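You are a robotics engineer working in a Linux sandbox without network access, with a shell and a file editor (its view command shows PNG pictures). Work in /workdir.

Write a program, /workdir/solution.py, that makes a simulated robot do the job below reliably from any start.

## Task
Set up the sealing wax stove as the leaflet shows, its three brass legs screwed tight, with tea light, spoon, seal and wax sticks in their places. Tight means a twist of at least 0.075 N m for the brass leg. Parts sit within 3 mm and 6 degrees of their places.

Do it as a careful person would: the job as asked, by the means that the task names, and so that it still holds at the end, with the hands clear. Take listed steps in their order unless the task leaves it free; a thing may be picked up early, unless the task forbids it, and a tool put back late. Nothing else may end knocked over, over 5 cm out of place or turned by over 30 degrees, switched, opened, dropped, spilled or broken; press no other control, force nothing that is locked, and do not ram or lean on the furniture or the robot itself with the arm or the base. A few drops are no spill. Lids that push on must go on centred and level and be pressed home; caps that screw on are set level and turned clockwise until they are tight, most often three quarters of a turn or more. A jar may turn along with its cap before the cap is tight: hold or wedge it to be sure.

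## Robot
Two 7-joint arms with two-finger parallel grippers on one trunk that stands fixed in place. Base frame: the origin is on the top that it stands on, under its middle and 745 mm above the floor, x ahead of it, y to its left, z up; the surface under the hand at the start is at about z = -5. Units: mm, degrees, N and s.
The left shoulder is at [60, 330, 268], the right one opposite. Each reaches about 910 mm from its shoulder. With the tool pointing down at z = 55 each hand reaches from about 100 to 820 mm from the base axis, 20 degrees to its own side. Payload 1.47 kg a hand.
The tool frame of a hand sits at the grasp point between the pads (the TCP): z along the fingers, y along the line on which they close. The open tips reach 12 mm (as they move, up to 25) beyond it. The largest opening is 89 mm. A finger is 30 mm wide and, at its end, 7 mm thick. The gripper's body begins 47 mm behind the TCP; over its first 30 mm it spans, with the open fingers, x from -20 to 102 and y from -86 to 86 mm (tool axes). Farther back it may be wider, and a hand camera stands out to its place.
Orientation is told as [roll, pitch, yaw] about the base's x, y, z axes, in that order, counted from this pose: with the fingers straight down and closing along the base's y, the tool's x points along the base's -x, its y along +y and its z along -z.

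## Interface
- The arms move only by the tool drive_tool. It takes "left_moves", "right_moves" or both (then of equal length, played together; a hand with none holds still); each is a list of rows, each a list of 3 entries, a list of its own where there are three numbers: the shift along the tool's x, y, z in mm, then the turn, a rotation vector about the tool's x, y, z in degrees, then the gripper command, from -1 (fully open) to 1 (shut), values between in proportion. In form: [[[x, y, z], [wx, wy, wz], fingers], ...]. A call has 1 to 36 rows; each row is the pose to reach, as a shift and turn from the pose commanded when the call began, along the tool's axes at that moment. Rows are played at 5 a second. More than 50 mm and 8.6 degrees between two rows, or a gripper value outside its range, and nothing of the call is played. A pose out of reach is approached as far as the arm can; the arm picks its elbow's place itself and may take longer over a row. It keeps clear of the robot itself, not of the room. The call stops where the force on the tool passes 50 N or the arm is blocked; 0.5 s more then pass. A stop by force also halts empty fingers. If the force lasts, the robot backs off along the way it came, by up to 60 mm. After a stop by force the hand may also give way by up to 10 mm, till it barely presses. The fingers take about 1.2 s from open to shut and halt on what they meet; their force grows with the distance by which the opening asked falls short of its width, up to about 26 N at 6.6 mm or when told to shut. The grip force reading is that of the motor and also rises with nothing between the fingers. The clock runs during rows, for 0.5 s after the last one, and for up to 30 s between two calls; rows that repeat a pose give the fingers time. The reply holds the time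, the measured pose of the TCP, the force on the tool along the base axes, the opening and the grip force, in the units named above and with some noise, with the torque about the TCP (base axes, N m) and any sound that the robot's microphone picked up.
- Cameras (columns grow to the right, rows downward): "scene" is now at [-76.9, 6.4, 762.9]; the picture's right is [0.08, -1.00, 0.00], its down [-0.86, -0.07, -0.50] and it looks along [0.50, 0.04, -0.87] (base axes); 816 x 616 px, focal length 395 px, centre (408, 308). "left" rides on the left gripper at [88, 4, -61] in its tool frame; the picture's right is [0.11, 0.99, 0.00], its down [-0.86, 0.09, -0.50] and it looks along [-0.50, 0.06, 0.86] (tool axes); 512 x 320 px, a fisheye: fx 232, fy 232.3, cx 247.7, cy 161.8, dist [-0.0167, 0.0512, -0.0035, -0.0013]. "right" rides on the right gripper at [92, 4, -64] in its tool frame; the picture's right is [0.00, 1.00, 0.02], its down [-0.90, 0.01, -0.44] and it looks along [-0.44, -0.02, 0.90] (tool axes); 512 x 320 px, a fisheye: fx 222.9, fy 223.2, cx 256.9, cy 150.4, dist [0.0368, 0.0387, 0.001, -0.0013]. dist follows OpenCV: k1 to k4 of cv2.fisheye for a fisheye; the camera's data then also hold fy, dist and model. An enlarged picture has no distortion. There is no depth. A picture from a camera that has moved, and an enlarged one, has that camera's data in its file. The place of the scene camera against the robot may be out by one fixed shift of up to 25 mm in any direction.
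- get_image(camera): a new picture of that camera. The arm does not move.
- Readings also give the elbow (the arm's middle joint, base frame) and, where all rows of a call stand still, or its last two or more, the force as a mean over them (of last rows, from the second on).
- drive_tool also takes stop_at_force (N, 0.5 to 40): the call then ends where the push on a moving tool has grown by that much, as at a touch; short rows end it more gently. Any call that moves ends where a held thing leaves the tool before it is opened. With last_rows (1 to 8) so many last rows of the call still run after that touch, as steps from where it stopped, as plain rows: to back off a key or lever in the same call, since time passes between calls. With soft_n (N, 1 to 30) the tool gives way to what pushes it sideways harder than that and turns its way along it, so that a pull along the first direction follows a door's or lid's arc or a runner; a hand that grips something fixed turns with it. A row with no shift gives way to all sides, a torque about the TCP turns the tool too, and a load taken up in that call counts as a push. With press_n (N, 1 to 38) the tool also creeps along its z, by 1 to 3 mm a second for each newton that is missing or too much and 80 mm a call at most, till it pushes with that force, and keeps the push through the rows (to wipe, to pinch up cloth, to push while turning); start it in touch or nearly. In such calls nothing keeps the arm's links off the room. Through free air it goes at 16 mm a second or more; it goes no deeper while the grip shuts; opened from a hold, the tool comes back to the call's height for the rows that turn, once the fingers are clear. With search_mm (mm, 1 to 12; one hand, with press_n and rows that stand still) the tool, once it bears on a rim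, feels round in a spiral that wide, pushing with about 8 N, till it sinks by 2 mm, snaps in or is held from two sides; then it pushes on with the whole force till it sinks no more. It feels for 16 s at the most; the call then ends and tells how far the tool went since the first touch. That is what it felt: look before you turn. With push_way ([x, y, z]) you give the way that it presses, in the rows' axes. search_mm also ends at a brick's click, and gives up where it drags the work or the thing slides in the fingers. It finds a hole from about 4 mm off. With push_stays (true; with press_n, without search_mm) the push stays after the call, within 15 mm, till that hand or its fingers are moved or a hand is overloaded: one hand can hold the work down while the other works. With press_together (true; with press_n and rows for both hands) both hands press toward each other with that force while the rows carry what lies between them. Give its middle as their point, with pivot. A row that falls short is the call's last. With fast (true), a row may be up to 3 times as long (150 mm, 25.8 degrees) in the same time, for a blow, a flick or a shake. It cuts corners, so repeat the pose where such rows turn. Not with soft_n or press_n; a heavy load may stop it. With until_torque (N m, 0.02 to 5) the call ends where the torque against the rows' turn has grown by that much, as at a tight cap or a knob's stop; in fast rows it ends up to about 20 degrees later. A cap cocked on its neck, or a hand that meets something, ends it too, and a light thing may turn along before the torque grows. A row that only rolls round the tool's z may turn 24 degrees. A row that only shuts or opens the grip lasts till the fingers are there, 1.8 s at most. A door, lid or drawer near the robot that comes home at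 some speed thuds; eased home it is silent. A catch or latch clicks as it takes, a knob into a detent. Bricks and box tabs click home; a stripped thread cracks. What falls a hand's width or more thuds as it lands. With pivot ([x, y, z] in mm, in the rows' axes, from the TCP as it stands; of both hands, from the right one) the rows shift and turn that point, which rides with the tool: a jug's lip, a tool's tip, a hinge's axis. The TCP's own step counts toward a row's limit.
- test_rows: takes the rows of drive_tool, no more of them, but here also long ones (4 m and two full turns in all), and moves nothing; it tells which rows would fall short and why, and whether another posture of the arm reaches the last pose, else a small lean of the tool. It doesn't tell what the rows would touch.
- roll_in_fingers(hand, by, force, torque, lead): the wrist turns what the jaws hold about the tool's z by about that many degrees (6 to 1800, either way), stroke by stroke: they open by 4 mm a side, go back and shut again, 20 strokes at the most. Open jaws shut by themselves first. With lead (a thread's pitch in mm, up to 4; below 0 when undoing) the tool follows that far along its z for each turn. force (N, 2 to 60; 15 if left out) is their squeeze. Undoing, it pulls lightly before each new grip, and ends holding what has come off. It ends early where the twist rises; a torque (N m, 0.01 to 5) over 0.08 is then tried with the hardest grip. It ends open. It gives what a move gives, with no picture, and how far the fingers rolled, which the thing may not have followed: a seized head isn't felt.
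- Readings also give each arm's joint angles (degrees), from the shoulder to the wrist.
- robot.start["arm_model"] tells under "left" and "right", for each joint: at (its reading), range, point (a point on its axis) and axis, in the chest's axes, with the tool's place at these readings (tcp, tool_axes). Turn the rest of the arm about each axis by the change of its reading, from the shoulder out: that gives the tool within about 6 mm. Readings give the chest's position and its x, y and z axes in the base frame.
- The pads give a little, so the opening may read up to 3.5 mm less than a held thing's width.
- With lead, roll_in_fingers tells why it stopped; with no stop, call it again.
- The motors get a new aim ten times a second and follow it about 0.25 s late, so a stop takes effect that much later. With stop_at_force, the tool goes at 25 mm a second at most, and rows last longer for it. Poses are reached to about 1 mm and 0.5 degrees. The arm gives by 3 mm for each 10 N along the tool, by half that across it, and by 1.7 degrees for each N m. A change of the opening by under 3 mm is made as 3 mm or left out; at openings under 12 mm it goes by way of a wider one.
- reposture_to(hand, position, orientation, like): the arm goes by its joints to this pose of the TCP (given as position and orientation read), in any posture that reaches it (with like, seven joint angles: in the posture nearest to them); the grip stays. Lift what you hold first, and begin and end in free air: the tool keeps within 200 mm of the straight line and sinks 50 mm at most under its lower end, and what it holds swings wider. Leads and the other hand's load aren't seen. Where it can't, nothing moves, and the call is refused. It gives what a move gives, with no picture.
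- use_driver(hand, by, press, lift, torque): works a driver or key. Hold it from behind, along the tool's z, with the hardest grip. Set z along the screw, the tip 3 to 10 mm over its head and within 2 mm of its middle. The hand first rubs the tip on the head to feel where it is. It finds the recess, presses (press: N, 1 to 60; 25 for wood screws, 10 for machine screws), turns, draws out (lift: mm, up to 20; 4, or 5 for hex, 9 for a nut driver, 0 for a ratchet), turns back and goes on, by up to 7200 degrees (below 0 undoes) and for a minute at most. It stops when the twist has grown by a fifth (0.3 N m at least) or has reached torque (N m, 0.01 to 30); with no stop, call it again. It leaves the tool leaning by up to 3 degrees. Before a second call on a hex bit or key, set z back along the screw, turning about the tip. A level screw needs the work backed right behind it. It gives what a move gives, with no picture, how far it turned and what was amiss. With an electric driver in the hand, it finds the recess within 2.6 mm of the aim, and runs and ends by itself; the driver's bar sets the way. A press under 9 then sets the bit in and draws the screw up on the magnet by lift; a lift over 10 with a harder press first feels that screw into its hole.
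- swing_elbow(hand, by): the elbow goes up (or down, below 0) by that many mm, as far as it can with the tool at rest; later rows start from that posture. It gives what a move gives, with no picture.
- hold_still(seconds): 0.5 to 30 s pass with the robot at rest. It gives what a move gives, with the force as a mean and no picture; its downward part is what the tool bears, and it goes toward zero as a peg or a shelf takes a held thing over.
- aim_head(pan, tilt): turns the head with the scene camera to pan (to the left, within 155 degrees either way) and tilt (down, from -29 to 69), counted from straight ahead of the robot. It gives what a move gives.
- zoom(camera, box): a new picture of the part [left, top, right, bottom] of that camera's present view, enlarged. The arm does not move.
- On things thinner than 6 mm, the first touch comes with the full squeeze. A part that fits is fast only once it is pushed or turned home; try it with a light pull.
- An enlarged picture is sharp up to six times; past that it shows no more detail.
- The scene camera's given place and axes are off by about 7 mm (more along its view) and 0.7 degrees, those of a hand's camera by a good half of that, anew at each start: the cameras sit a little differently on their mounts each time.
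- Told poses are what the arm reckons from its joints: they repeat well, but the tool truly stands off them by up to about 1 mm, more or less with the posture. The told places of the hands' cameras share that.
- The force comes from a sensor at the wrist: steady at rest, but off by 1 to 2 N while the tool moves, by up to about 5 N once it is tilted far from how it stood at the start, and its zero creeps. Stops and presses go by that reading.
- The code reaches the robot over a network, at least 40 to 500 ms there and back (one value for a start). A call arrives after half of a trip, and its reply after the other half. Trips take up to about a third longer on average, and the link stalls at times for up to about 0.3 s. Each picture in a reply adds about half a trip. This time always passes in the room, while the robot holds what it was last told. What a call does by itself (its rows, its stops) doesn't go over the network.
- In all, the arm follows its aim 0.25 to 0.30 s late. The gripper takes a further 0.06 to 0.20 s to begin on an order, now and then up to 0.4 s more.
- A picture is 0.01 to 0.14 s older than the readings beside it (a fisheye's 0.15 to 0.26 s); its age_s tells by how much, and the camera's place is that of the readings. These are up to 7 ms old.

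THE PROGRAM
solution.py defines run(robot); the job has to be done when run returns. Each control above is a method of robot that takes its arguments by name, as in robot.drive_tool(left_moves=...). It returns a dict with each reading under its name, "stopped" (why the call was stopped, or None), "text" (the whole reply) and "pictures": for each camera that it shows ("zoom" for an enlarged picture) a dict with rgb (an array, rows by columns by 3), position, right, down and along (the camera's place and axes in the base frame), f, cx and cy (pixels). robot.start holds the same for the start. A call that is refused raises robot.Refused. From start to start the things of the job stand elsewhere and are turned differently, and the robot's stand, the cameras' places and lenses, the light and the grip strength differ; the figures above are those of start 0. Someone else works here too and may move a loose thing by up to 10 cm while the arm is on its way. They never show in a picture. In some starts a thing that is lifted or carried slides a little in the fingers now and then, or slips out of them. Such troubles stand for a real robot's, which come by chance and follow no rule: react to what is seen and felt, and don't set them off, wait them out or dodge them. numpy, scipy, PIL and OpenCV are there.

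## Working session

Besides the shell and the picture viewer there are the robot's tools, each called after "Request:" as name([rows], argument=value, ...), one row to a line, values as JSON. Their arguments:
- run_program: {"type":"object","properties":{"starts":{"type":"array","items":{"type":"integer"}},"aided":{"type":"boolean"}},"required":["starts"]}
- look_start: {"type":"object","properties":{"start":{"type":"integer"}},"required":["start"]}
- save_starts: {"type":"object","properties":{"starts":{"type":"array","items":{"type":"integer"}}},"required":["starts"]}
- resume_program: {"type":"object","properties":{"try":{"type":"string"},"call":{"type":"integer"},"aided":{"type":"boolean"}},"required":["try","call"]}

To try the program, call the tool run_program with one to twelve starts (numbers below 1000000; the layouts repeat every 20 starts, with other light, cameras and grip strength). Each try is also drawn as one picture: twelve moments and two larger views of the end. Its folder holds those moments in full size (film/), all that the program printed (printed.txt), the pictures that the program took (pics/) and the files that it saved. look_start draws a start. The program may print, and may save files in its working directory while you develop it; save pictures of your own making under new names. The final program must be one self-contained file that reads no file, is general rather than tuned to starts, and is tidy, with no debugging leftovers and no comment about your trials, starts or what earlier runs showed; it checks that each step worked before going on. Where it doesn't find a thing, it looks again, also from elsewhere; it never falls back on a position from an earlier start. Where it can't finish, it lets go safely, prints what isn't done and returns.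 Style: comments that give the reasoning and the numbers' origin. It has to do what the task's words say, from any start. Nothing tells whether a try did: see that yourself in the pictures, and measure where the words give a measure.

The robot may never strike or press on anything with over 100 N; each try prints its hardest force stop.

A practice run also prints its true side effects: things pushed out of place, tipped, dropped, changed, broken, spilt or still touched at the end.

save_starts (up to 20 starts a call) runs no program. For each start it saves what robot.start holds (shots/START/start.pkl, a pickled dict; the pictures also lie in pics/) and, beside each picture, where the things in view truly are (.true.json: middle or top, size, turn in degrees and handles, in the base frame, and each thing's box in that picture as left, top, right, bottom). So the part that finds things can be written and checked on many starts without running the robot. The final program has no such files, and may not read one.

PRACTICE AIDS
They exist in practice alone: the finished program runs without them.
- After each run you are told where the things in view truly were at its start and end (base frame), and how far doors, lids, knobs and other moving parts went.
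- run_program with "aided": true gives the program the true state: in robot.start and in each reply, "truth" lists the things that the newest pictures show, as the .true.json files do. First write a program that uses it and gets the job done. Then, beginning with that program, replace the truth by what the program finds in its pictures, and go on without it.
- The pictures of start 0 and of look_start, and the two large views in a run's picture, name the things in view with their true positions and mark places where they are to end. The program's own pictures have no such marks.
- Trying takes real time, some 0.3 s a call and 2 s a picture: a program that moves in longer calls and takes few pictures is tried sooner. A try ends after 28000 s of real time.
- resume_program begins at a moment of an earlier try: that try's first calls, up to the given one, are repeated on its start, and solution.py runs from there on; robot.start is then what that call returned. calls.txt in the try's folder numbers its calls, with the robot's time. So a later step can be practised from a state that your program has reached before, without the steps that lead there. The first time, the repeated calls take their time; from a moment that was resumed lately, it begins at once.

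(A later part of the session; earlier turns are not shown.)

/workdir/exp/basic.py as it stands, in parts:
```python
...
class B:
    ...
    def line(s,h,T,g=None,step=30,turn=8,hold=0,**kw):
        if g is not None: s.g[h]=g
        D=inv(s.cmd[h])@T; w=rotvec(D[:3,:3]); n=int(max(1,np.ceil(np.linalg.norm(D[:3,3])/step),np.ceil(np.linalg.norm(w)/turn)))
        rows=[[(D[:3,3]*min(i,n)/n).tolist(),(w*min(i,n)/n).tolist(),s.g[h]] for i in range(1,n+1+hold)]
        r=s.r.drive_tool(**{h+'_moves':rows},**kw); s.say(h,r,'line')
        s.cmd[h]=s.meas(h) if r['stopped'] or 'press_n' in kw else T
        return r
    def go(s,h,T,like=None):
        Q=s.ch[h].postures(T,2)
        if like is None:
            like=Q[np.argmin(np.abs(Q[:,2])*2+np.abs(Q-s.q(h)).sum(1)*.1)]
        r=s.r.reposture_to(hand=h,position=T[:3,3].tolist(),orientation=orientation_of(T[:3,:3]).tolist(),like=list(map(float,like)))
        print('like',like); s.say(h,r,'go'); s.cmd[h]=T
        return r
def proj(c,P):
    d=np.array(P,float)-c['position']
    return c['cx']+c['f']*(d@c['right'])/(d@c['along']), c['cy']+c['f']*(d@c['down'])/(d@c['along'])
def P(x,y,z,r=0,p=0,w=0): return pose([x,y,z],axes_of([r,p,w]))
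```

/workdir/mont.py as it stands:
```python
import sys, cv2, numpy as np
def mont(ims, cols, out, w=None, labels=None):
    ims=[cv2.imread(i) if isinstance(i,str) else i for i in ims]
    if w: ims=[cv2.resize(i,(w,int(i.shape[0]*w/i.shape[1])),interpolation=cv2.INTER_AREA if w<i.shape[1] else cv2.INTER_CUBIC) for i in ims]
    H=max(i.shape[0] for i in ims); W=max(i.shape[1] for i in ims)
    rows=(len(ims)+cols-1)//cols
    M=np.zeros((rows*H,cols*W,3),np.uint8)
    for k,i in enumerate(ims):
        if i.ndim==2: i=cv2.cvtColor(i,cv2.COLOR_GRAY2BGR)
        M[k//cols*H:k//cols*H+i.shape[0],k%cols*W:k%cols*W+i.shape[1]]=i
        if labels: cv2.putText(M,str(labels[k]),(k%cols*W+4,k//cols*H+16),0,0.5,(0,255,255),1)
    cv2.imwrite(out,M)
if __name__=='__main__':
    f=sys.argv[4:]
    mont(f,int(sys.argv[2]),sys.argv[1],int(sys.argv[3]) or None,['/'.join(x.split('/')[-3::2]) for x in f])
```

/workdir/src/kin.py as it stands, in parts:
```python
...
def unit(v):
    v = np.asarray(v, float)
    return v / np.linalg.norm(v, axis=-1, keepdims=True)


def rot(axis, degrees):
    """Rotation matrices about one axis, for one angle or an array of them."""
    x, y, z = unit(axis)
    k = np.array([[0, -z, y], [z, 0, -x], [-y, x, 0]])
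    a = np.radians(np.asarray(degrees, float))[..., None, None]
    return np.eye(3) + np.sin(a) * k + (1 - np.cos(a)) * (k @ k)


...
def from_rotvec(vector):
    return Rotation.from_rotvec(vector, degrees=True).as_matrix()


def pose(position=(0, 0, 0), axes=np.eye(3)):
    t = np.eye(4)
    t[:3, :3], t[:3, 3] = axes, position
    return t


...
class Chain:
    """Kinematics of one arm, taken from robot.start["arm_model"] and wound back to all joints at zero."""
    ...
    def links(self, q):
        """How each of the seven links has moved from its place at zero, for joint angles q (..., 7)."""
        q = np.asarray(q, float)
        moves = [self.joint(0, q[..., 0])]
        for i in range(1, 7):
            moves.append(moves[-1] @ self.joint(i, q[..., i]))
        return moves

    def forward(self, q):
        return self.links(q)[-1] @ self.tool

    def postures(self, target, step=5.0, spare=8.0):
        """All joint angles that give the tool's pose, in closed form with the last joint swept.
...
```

View /tmp/a.png

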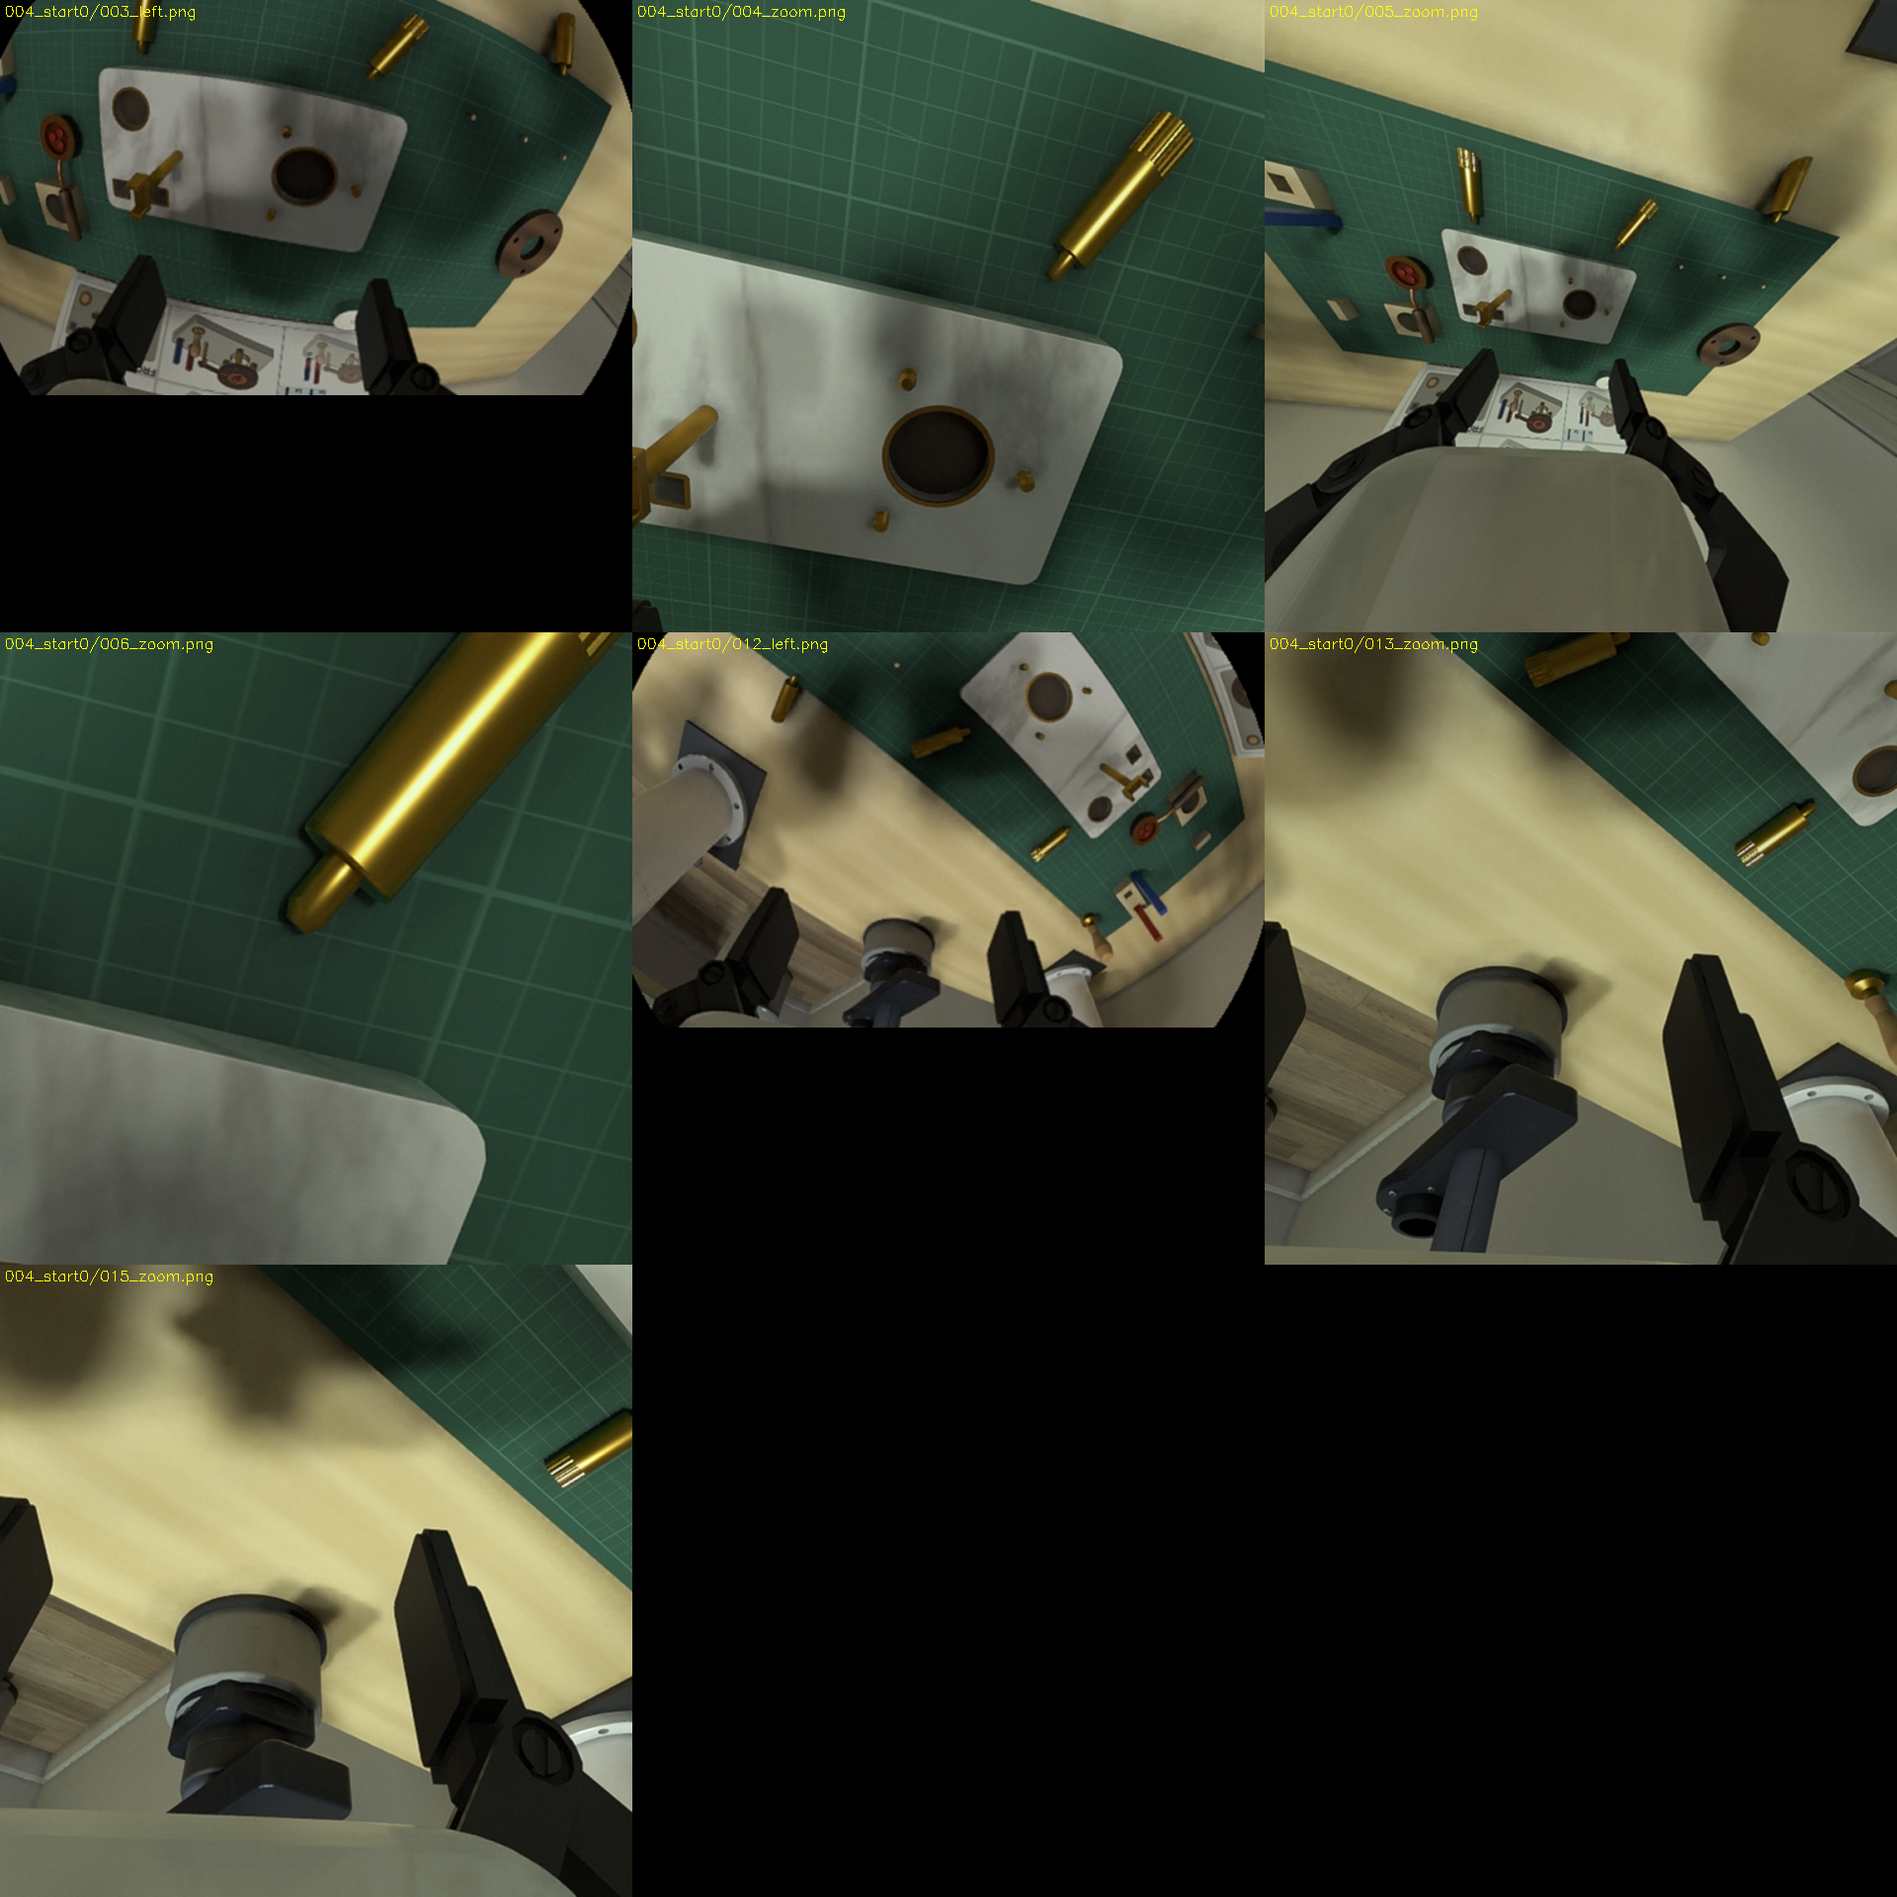

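View /tmp/b.png

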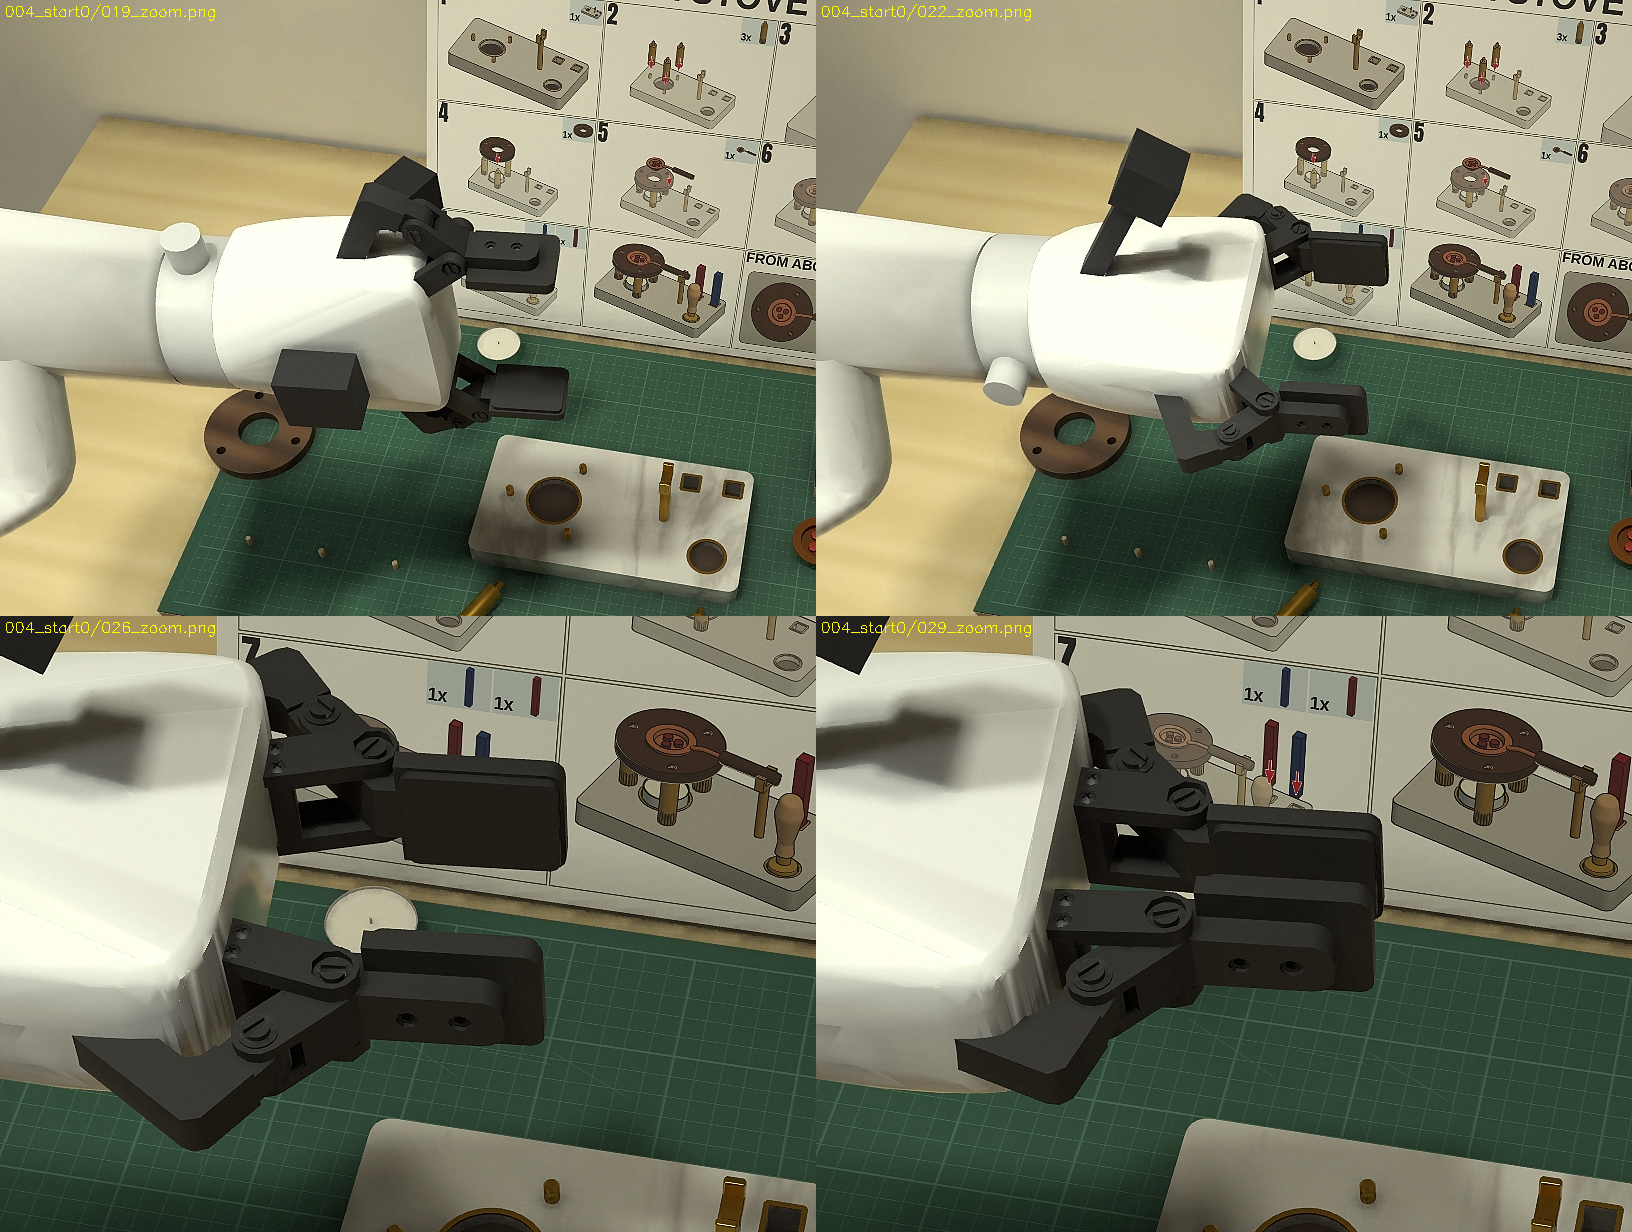

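```bash
cd /workdir; cat > src/body.py <<'E'


def beads(a, b, radius, gap=None):
    """Spheres [x, y, z, radius] in a row from a to b."""
    a, b = np.array(a, float), np.array(b, float)
    n = int(np.ceil(np.linalg.norm(b - a) / (gap or radius))) + 1
    return np.c_[np.linspace(a, b, n), np.full(n, radius)]


# The right arm at zero as spheres round its shoulder, by link; the left arm is its mirror image. The joints' places
# are those of arm_model, the radii and the housings that bulge to one side were measured in the scene picture.
LINK_SPHERES = {
    0: np.r_[beads((0, 0, -215), (0, 0, 0), 50), beads((0, 40, 0), (0, 90, 0), 52)],
    1: np.r_[beads((0, 100, 40), (0, 95, 90), 44), beads((0, 60, 110), (0, 0, 125), 50), [[0, 0, 175, 48]]],
    2: np.r_[beads((10, 0, 215), (52, 0, 293), 48)],
    3: np.r_[beads((52, -40, 293), (52, -85, 293), 48), beads((30, -90, 330), (0, -80, 375), 40),
             beads((-15, -45, 395), (-25, 0, 405), 46), [[-25, 0, 450, 44]]],
    4: np.r_[beads((-25, 0, 490), (-25, 5, 535), 42), beads((-25, 45, 560), (-25, 65, 635), 40)],
    5: np.r_[beads((-25, 0, 635), (-101, 0, 635), 44), [[-101, 0, 670, 42]]],
}


def tip_reach(opening):
    """How far the finger tips stand beyond the TCP: they swing on 55 mm links, 12 mm when open, 25 at most."""
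    return np.sqrt(55.0**2 - (opening / 2 - 9) ** 2) - 29.9


def hand_spheres(opening):
    """The gripper as spheres in the tool frame: finger plates with their ribs, knuckles, body and camera."""
    tip, half = tip_reach(opening), opening / 2
    side = [beads((-12.5, half + 3.5, z), (12.5, half + 3.5, z), 3.5, 6.3) for z in (tip - 3.5, tip - 9)]
    side += [beads((x, half + 3.5, tip - 15), (x, half + 3.5, tip - 38), 3.5, 6) for x in (-12.5, 12.5)]
    side += [beads((0, half + 7, tip - 14), (0, half + 7, tip - 36), 7)]
    side += [beads((x, half + 12, tip - 47), (x, half + 26, tip - 61), 11) for x in (-6, 6)]
    side += [[[0, 42 + 0.7 * half, -55 - 0.3 * half, 15], [0, 45 + 0.3 * half, -80, 14]]]
    side += [beads((x, 8, -60), (x, 36, -60), 14) for x in (-7, 7)] + [[[0, 24, -82, 28], [0, 14, -108, 37]]]
    side = np.concatenate(side)
    middle = [beads((0, 0, -135), (0, 0, -185), 41), [[0, -44, -157, 14], [0, 44, -157, 14]],
              [[96, 4, -73, 27]], beads((40, 0, -110), (80, 3, -85), 10, 16)]
    return np.concatenate([side, side * [1, -1, 1, 1]] + middle)


def carried(moves, spheres):
    """Spheres (n, 4) moved by each of the transforms (..., 4, 4)."""
    centres = np.einsum("...ij,nj->...ni", moves[..., :3, :3], spheres[:, :3]) + moves[..., None, :3, 3]
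    return np.concatenate([centres, np.broadcast_to(spheres[:, 3:], centres.shape[:-1] + (1,))], -1)


def arm_spheres(chain, q, first=0):
    moves = chain.links(q)
    mirror, shoulder = [1, chain.axis[0][2], 1, 1], np.r_[chain.point[0], 0]
    return np.concatenate([carried(moves[i], s * mirror + shoulder) for i, s in LINK_SPHERES.items() if i >= first], -2)
E
cat > t3.py <<'E'
exec(open('src/kin.py').read());exec(open('src/body.py').read());exec(open('exp/basic.py').read())
import pickle,json
from mont import mont
def draw(im,c,S):
    m=np.zeros(im.shape[:2],np.uint8)
    for x in S:
        d=x[:3]-c['position']; a=unit(np.cross(d,[.1,.2,1])); b=unit(np.cross(d,a))
        if d@c['along']<x[3]+20: continue
        t=np.linspace(0,6.283,24)[:,None]
        p=np.array([proj(c,y) for y in x[:3]+x[3]*(np.cos(t)*a+np.sin(t)*b)])
        cv2.fillPoly(m,[p.astype(np.int32)],1)
    cv2.drawContours(im,cv2.findContours(m,cv2.RETR_LIST,1)[0],-1,(0,0,255),1)
if __name__=='__main__':
  ims=[]
  for s in (5,6,7,16):
    d=pickle.load(open(f'shots/{s}/start.pkl','rb')); c=d['pictures']['scene']; im=c['rgb'][:,:,::-1].copy()
    for h in ('left','right'):
        ch=Chain(d,h); q=d[h+'_joint angles']
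        draw(im,c,np.r_[arm_spheres(ch,q),carried(ch.forward(q),hand_spheres(88.7))])
    ims.append(im)
  d=pickle.load(open(f'shots/0/start.pkl','rb'));ch=Chain(d,'left');q=[7.1, -42.6, 1.0, 169.4, 95.3, 84.1, -127.1]
  for n,w in (('022',88.7),('029',12.8)):
    c={k:np.array(v) for k,v in json.load(open(f'runs/004_start0/pics/{n}_zoom.json')).items()}; im=cv2.imread(f'runs/004_start0/pics/{n}_zoom.png')
    draw(im,c,np.r_[arm_spheres(ch,q),carried(ch.forward(q),hand_spheres(w))]);ims.append(im)
  print(len(hand_spheres(10)))
  mont(ims,3,'/tmp/a.png',600)
E
python3 t3.py
```

```text
92
```

View /tmp/a.png

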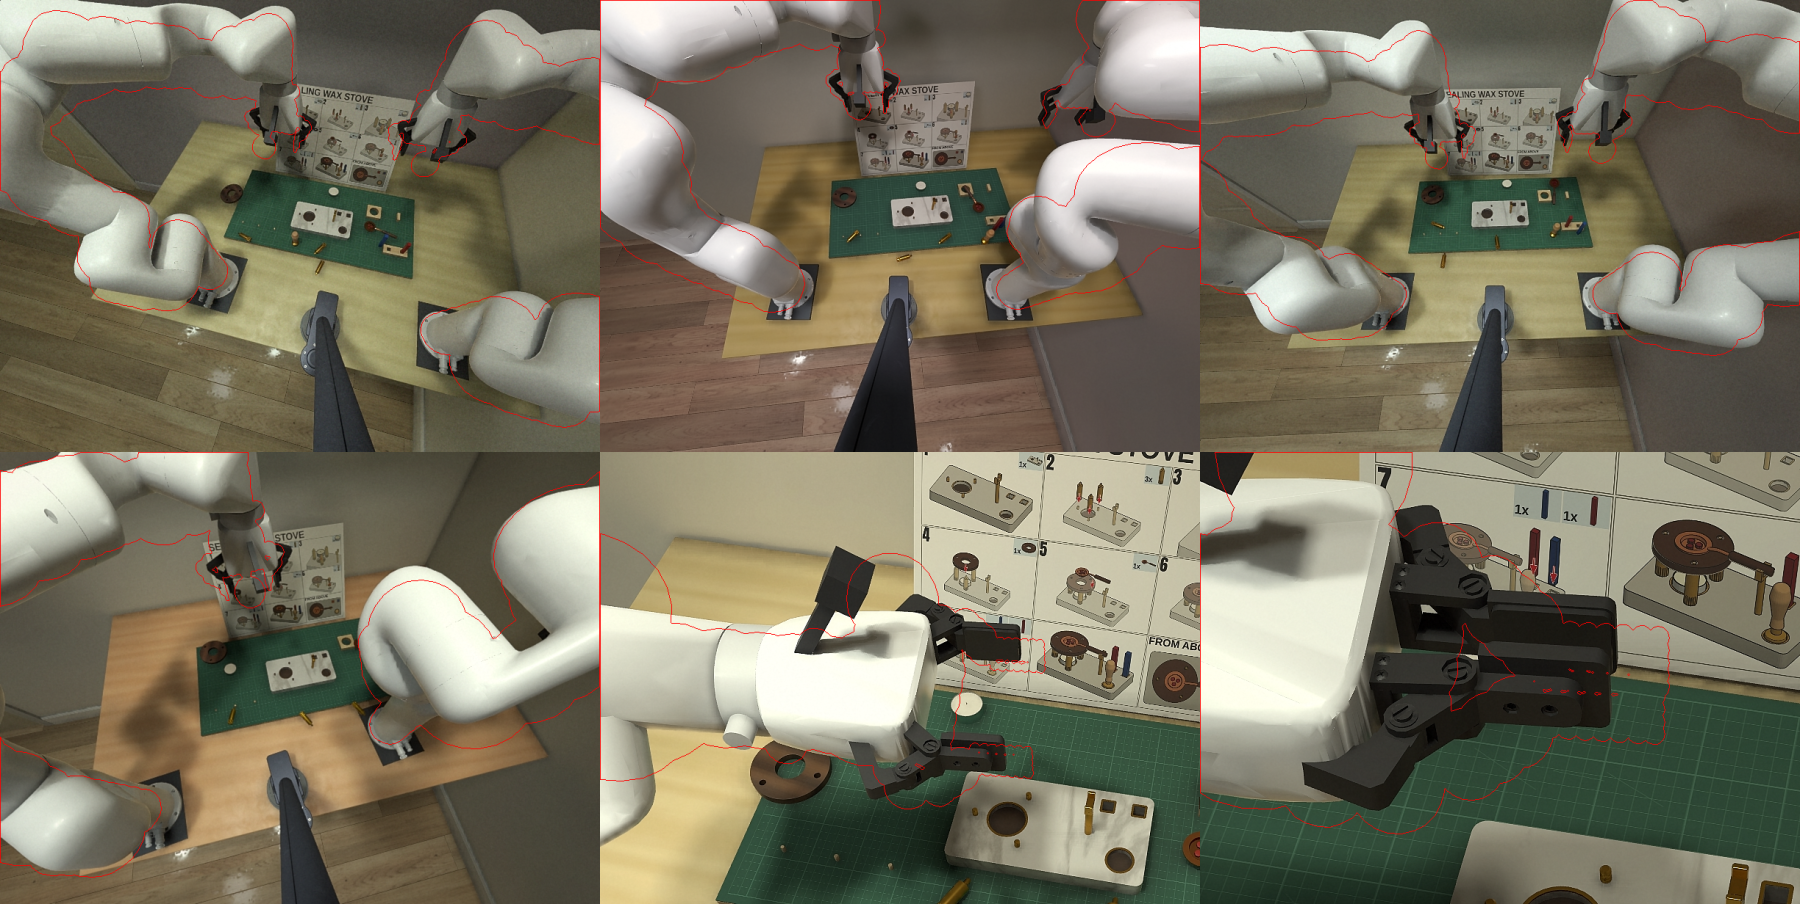

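```bash
cd /workdir; cat > truecam.py <<'E'
exec(open('src/kin.py').read());exec(open('exp/basic.py').read())
import pickle,json,itertools
from scipy.optimize import least_squares
def moved(c,p):
    R=from_rotvec(p[3:]); o=dict(c); o['position']=c['position']+p[:3]
    for k in ('right','down','along'): o[k]=R@c[k]
    return o
def truecam(s):
    d=pickle.load(open(f'shots/{s}/start.pkl','rb')); c=d['pictures']['scene']
    th=[t for t in json.load(open(f'shots/{s}/pics/000_scene.true.json'))['things'] if t['tilt']==0 and t['name'].split()[0] in('red','blue','tea','wooden')]
    def f(p):
        o=moved(c,p);r=[]
        for t in th:
            if 'wax' in t['name']: C=np.array(list(itertools.product((-.5,.5),repeat=3)))
            else: C=np.array([[np.cos(a)/2,np.sin(a)/2,z] for a in np.arange(0,6.28,.2) for z in (-.5,.5)])
            u,v=proj(o,(C*t['size'])@rot(Z,t['yaw']).T+t['centre'])
            r+=list(np.array([u.min()+u.max(),v.min()+v.max()])/2-np.reshape(t['box'],(2,2)).mean(0))
        return np.r_[r,p[:3]/50,p[3:]/1.5]
    o=least_squares(f,np.zeros(6),loss='soft_l1'); return o.x,o.fun.std()
if __name__=='__main__':
  for s in range(20): print(s,*truecam(s))
E
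python3 truecam.py
python3 - <<'E'
import re
s=open('/workdir/src/body.py').read()
s=s.replace("beads((52, -40, 293), (52, -85, 293), 48), beads((30, -90, 330), (0, -80, 375), 40),","beads((52, 40, 293), (52, 85, 293), 48), beads((30, 90, 330), (0, 80, 375), 40),").replace("(-15, -45, 395)","(-15, 45, 395)").replace("(-25, 5, 535), 42), beads((-25, 45, 560), (-25, 65, 635), 40)","(-25, -5, 535), 42), beads((-25, -45, 560), (-25, -65, 635), 40)")
open('/workdir/src/body.py','w').write(s)
E
cat > exp/e2.py <<'E'
import pickle
def run(robot):
    b=B(robot); h='left'; out=[]
    def snap(cam='scene',box=None):
        r=robot.get_image(camera=cam) if box is None else robot.zoom(camera=cam,box=box)
        out.append((list(r['pictures'].values())[0],b.q('left'),b.q('right'),b.last['left_grip_width']))
    def goq(h,q): b.go(h,b.ch[h].forward(q),q)
    b.last.update(robot.aim_head(pan=35,tilt=45))
    goq('left',[30,30,0,90,0,60,-140]);snap()
    goq('left',[15,45,0,45,60,60,-140]);snap()
    goq('left',[10,55,60,70,-40,60,-140]);snap()
    goq('left',[30,30,0,90,0,60,-140])
    goq('right',[30,-30,0,115,0,90,-140])
    b.last.update(robot.aim_head(pan=0,tilt=55))
    T=pose([280,0,330],rot(Y,-40)@np.array([[1,0,0],[0,0,1],[0,-1,0]]).T.astype(float))
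    b.go(h,P(330,100,330))
    b.go(h,T); snap(box=[160,180,480,420])
    b.go(h,T@pose(axes=rot(Z,90)));b.line(h,b.cmd[h],.5); snap(box=[160,180,480,420])
    b.go(h,P(330,100,330))
    b.go(h,P(150,170,130,-55,0,-30)@pose(axes=rot(Z,90)));b.line(h,b.cmd[h],-1)
    snap('left',[100,0,400,300])
    b.go(h,P(250,100,250,0,0,-90))
    b.go(h,P(220,30,250,0,0,-170));snap('left',[100,60,400,320])
    pickle.dump(out,open('snaps.pkl','wb'))
E
cat src/kin.py exp/basic.py exp/e2.py > solution.py; python3 - <<'E'
exec(open('/workdir/solution.py').read())
d=pickle.load(open('/workdir/shots/0/start.pkl','rb'))
c=Chain(d,'left')
for q in ([30,30,0,90,0,60,-140],[15,45,0,45,60,60,-140],[10,55,60,70,-40,60,-140]): print(c.forward(q)[:3,3])
print(Chain(d,'right').forward([30,-30,0,115,0,90,-140])[:3,3])
T=P(150,170,130,-55,0,-30)@pose(axes=rot(Z,90));print(T,len(c.postures(T)))
E
```

```text
0 [  7.3 -15.9 -15.8   0.    0.1  -0. ] 0.18347363895271546
1 [-19.9  -5.2  -7.   -0.2   0.2   0.1] 0.18458536371026882
2 [  0.2   2.6 -14.8  -0.2  -0.   -0.1] 0.2956081224922689
3 [-10.1 -18.2  -8.   -0.   -0.2  -0.7] 0.18393934176906732
4 [ 4.3 -6.9 -4.5 -0.3 -0.1 -0.2] 0.34070944667329345
5 [ -0.1  11.9 -15.    0.5   0.   -0.2] 0.22030345790747258
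6 [-14.9   3.2  21.4  -0.2   0.6   0. ] 0.5655394702379444
7 [ -3.7  -6.6 -18.5  -0.2  -0.   -0. ] 0.29070827628405965
8 [ -2.   16.2 -12.7   0.1   0.2   0.5] 0.16933328200148592
9 [-22.4  14.6   0.5   0.3   0.   -0.6] 0.2394227119405963
10 [  7.8 -10.5  -5.5   0.1  -0.2  -0.4] 0.16654769903609357
11 [ 14.  -10.5 -11.1  -0.2  -0.2   0.3] 0.21311223959908063
12 [14.1 -4.5 -9.3  0.4 -0.3 -0.4] 0.27804493673787994
13 [-18.5   5.    3.8   0.2   0.1  -0.1] 0.3680068966151104
14 [-18.   -2.7 -16.    0.5   0.1  -1. ] 0.2443651258022392
15 [ 2.4  7.8 -9.1  0.3 -0.1 -0.4] 0.13922075181888283
[582.5  28.2 144.5]
[770.2 -17.9 427.6]
[ 540.4 -200.2  195.2]
[ 346.5 -164.8  415.7]
[[  0.3   0.9  -0.4 150. ]
 [  0.5  -0.5  -0.7 170. ]
 [ -0.8  -0.   -0.6 130. ]
 [  0.    0.    0.    1. ]] 50Traceback (most recent call last):
  File "/workdir/truecam.py", line 21, in <module>
    for s in range(20): print(s,*truecam(s))
                                 ~~~~~~~^^^
  File "/workdir/truecam.py", line 19, in truecam
    o=least_squares(f,np.zeros(6),loss='soft_l1'); return o.x,o.fun.std()
    return func(*args, **kwargs)
    vector_fun = VectorFunction(
        fun_wrapped,
    ...<6 lines>...
        workers=workers
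    )
    self._update_fun()
    ~~~~~~~~~~~~~~~~^^
    self.f = self.fun_wrapped(xp_copy(self.x))
             ~~~~~~~~~~~~~~~~^^^^^^^^^^^^^^^^^
    return np.atleast_1d(self.fun(x))
                         ~~~~~~~~^^^
    return self.f(x, *self.args, **self.kwargs)
           ~~~~~~^^^^^^^^^^^^^^^^^^^^^^^^^^^^^^
  File "/workdir/truecam.py", line 17, in f
    r+=list(np.array([u.min()+u.max(),v.min()+v.max()])/2-np.reshape(t['box'],(2,2)).mean(0))
                                                                     ~^^^^^^^
KeyError: 'box'
```

```bash
cd /workdir; python3 - <<'E'
s=open('/workdir/exp/e2.py').read()
s=s.replace("pan=35,tilt=45","pan=45,tilt=35").replace("[30,30,0,90,0,60,-140]","[15,10,0,100,0,70,-140]").replace("[15,45,0,45,60,60,-140]","[5,10,0,100,80,60,-140]").replace("[10,55,60,70,-40,60,-140]","[-40,45,60,100,-40,70,-140]")
open('/workdir/exp/e2.py','w').write(s)
E
cat src/kin.py exp/basic.py exp/e2.py > solution.py; python3 - <<'E'
exec(open('/workdir/solution.py').read())
d=pickle.load(open('/workdir/shots/0/start.pkl','rb'))
c=Chain(d,'left')
for q in ([15,10,0,100,0,70,-140],[5,10,0,100,80,60,-140],[-40,45,60,100,-40,70,-140]): print(c.forward(q)[:3,3])
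E
```

```text
[569.  193.5 256.2]
[660.9 103.6 409.6]
[586.7 259.8  89.8]
```

```bash
cd /workdir; sed -i 's/\[15,10,0,100,0,70,-140\]/[15,-10,0,100,0,90,-140]/g; s/\[5,10,0,100,80,60,-140\]/[5,-10,0,100,80,70,-140]/; s/\[-40,45,60,100,-40,70,-140\]/[-75,35,90,100,-30,100,-140]/' exp/e2.py; cat src/kin.py exp/basic.py exp/e2.py > solution.py; python3 - <<'E'
exec(open('/workdir/solution.py').read())
d=pickle.load(open('/workdir/shots/0/start.pkl','rb'))
c=Chain(d,'left')
for q in ([15,-10,0,100,0,90,-140],[5,-10,0,100,80,70,-140],[-75,35,90,100,-30,100,-140]): print(c.forward(q)[:3,3])
E
```

```text
[465.1 221.3 396.3]
[539.6  84.4 607.3]
[482.7 376.3 264.6]
```

Request:
run_program(starts=[0])

```text
start 0: the program ran to its end; ended at 44 s after 23 calls; force stops 0; side effects: none; picture: runs/005_start0/film.png
truly, at the start (base frame, mm): red wax stick middle [274.0, -246.0, 47.0], turned -91.0 degrees; blue wax stick middle [303.0, -191.0, 47.0], turned 164.0 degrees; tea light middle [526.0, 145.0, 15.0], turned 70.0 degrees; wooden stove ring middle [425.0, 332.0, 12.0], turned 74.0 degrees; melting spoon middle [391.0, -131.0, 20.0], turned -2.0 degrees; seal stamp middle [208.0, -198.0, 46.0], turned 1.0 degrees; brass leg middle [231.0, 273.0, 10.0], turned 170.0 degrees; brass leg middle [277.0, 126.0, 15.0], turned 58.0 degrees; brass leg middle [264.0, -38.0, 15.0], turned 82.0 degrees; marble stove base middle [362.0, 31.0, 50.0], turned -96.0 degrees; green project board middle [382.0, 29.0, 8.0], turned -96.0 degrees; leaflet middle [650.0, 1.0, 128.0], turned -96.0 degrees
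truly, at the end (base frame, mm): red wax stick middle [274.0, -246.0, 47.0], turned -91.0 degrees; blue wax stick middle [303.0, -191.0, 47.0], turned 164.0 degrees; tea light middle [526.0, 145.0, 15.0], turned 70.0 degrees; wooden stove ring middle [425.0, 332.0, 12.0], turned 74.0 degrees; melting spoon middle [391.0, -131.0, 20.0], turned -2.0 degrees; seal stamp middle [208.0, -198.0, 46.0], turned 1.0 degrees; brass leg middle [231.0, 273.0, 10.0], turned 170.0 degrees; brass leg middle [277.0, 126.0, 15.0], turned 58.0 degrees; brass leg middle [264.0, -38.0, 15.0], turned 82.0 degrees; marble stove base middle [362.0, 31.0, 50.0], turned -96.0 degrees; green project board middle [382.0, 29.0, 8.0], turned -96.0 degrees
5, 99.8, 0.0, 90.1, -140.0] []
like [5, -10, 0, 100, 80, 70, -140]
go 6.0 [539.7, 84.9, 606.4] [-78.1, 36.1, 22.5] F [0.0, -0.8, -0.5] [-0.02, -0.01, 0.03] w 88.7 0.1 q [6.4, -10.1, -1.2, 100.1, 79.6, 69.6, -139.8] []
like [-75, 35, 90, 100, -30, 100, -140]
go 9.3 [482.8, 376.5, 265.0] [7.7, 17.2, 20.5] F [0.2, 0.1, -0.5] [-0.01, 0.05, 0.0] w 88.7 0.0 q [-75.2, 34.9, 90.1, 100.1, -29.9, 99.8, -139.9] []
like [15, -10, 0, 100, 0, 90, -140]
go 12.3 [465.3, 221.9, 396.6] [-0.3, 0.1, 25.0] F [0.4, 0.0, -0.3] [0.0, 0.06, 0.0] w 88.7 0.1 q [15.4, -10.1, -0.6, 100.0, 0.2, 89.9, -140.1] []
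like [30, -30, 0, 115, 0, 90, -140]
go 13.8 [346.4, -164.9, 416.1] [3.1, -3.5, -10.2] F [-0.1, -0.3, 0.4] [0.05, 0.0, 0.0] w 88.7 0.2 q [30.5, -29.7, -0.4, 114.7, -0.1, 90.3, -139.8] []
like [  42.2  -24.2   -1.4  123.6   -0.6   80.5 -139. ]
go 17.1 [329.4, 99.8, 330.1] [0.0, -0.1, 0.1] F [0.0, -0.3, -0.3] [0.04, 0.01, 0.0] w 88.7 0.1 q [42.0, -24.3, -1.2, 123.7, -0.5, 80.5, -138.9] []
like [ 21.2 -36.8   5.  165.5 108.6  72.4 -81. ]
go 20.1 [279.7, 0.3, 329.5] [90.1, 39.9, -180.0] F [0.5, -0.2, 0.2] [0.04, 0.01, -0.07] w 88.7 0.0 q [21.6, -36.7, 4.6, 165.6, 108.6, 72.3, -81.2] []
like [   0.5  -40.5   23.1  166.4  112.8   84.3 -167. ]
go 22.9 [279.6, -0.2, 330.4] [-90.0, 50.0, -0.2] F [0.0, -0.4, -0.2] [-0.01, 0.0, 0.0] w 88.7 0.1 q [-0.9, -40.8, 24.3, 166.4, 113.1, 85.3, -166.7] []
line 24.8 [279.7, -0.2, 330.4] [-90.1, 50.1, -0.2] F [0.1, -0.2, -0.1] [0.0, 0.0, -0.01] w 22.0 0.0 q [-0.9, -40.7, 24.3, 166.4, 113.1, 85.3, -166.7] []
like [  42.2  -24.2   -1.4  123.6   -0.6   80.5 -139. ]
go 28.1 [330.5, 99.7, 329.9] [0.1, 0.0, -0.2] F [0.1, -0.2, -0.3] [0.04, 0.01, -0.01] w 22.0 0.0 q [41.9, -24.0, -1.2, 123.5, -0.5, 80.5, -139.3] []
like [ -46.1   15.3   34.1  160.9 -141.   -53.9 -167. ]
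go 31.7 [150.0, 170.1, 130.3] [0.4, -55.1, -120.4] F [0.8, -0.4, 0.3] [0.06, 0.05, -0.1] w 22.0 0.0 q [-45.2, 15.2, 33.1, 160.9, -140.8, -54.0, -167.6] []
line 33.8 [150.4, 169.9, 130.2] [0.3, -55.1, -120.4] F [0.6, -0.5, -0.2] [0.03, 0.06, -0.09] w 88.7 0.2 q [-45.0, 15.3, 33.1, 160.7, -140.8, -54.0, -167.5] []
like [ 51.6 -35.3  -1.  144.7  -0.6  70.6 141. ]
go 40.9 [249.8, 100.1, 249.8] [0.1, 0.1, -90.1] F [0.5, -0.1, -0.2] [0.02, 0.07, 0.0] w 88.7 0.0 q [48.3, -35.4, 1.9, 144.8, 1.0, 70.6, 139.4] []
like [ 59.5 -26.3   2.1 138.4   1.   67.9  71. ]
go 43.2 [219.9, 29.3, 250.3] [-0.1, 0.1, -170.0] F [0.1, 0.0, 0.1] [0.01, 0.01, 0.0] w 88.7 0.1 q [57.1, -26.2, 4.2, 138.2, 1.9, 68.0, 70.2] []
```

```bash
cd /workdir; cat > t4.py <<'E'
from t3 import *
from truecam import moved
import glob
out=pickle.load(open(sorted(glob.glob('runs/*/snaps.pkl'))[-1],'rb'))
d=pickle.load(open(f'shots/0/start.pkl','rb'));ch=Chain(d,'left');ims=[]
for k,(c,ql,qr,w) in enumerate(out):
    im=c['rgb'][:,:,::-1].copy()
    if k<5:
        c=moved(c,np.array([7.3,-15.9,-15.8,0,.1,0]))
        draw(im,c,np.r_[arm_spheres(ch,ql),carried(ch.forward(ql),hand_spheres(w))])
    else:
        for z in (0,50,100,150,200,250):
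          for x in (-50,0,50):
            cv2.circle(im,tuple(int(a) for a in proj(c,[x,0,z])),2,(0,0,255),-1)
        for a in np.arange(0,6.28,.2): cv2.circle(im,tuple(int(a) for a in proj(c,[50*np.cos(a),50*np.sin(a),0])),1,(255,0,0),-1)
    ims.append(im)
mont([ims[i] for i in (0,1,2,3,4,5)],3,'/tmp/a.png',600)
E
python3 t4.py
```

```text
(no output)
```

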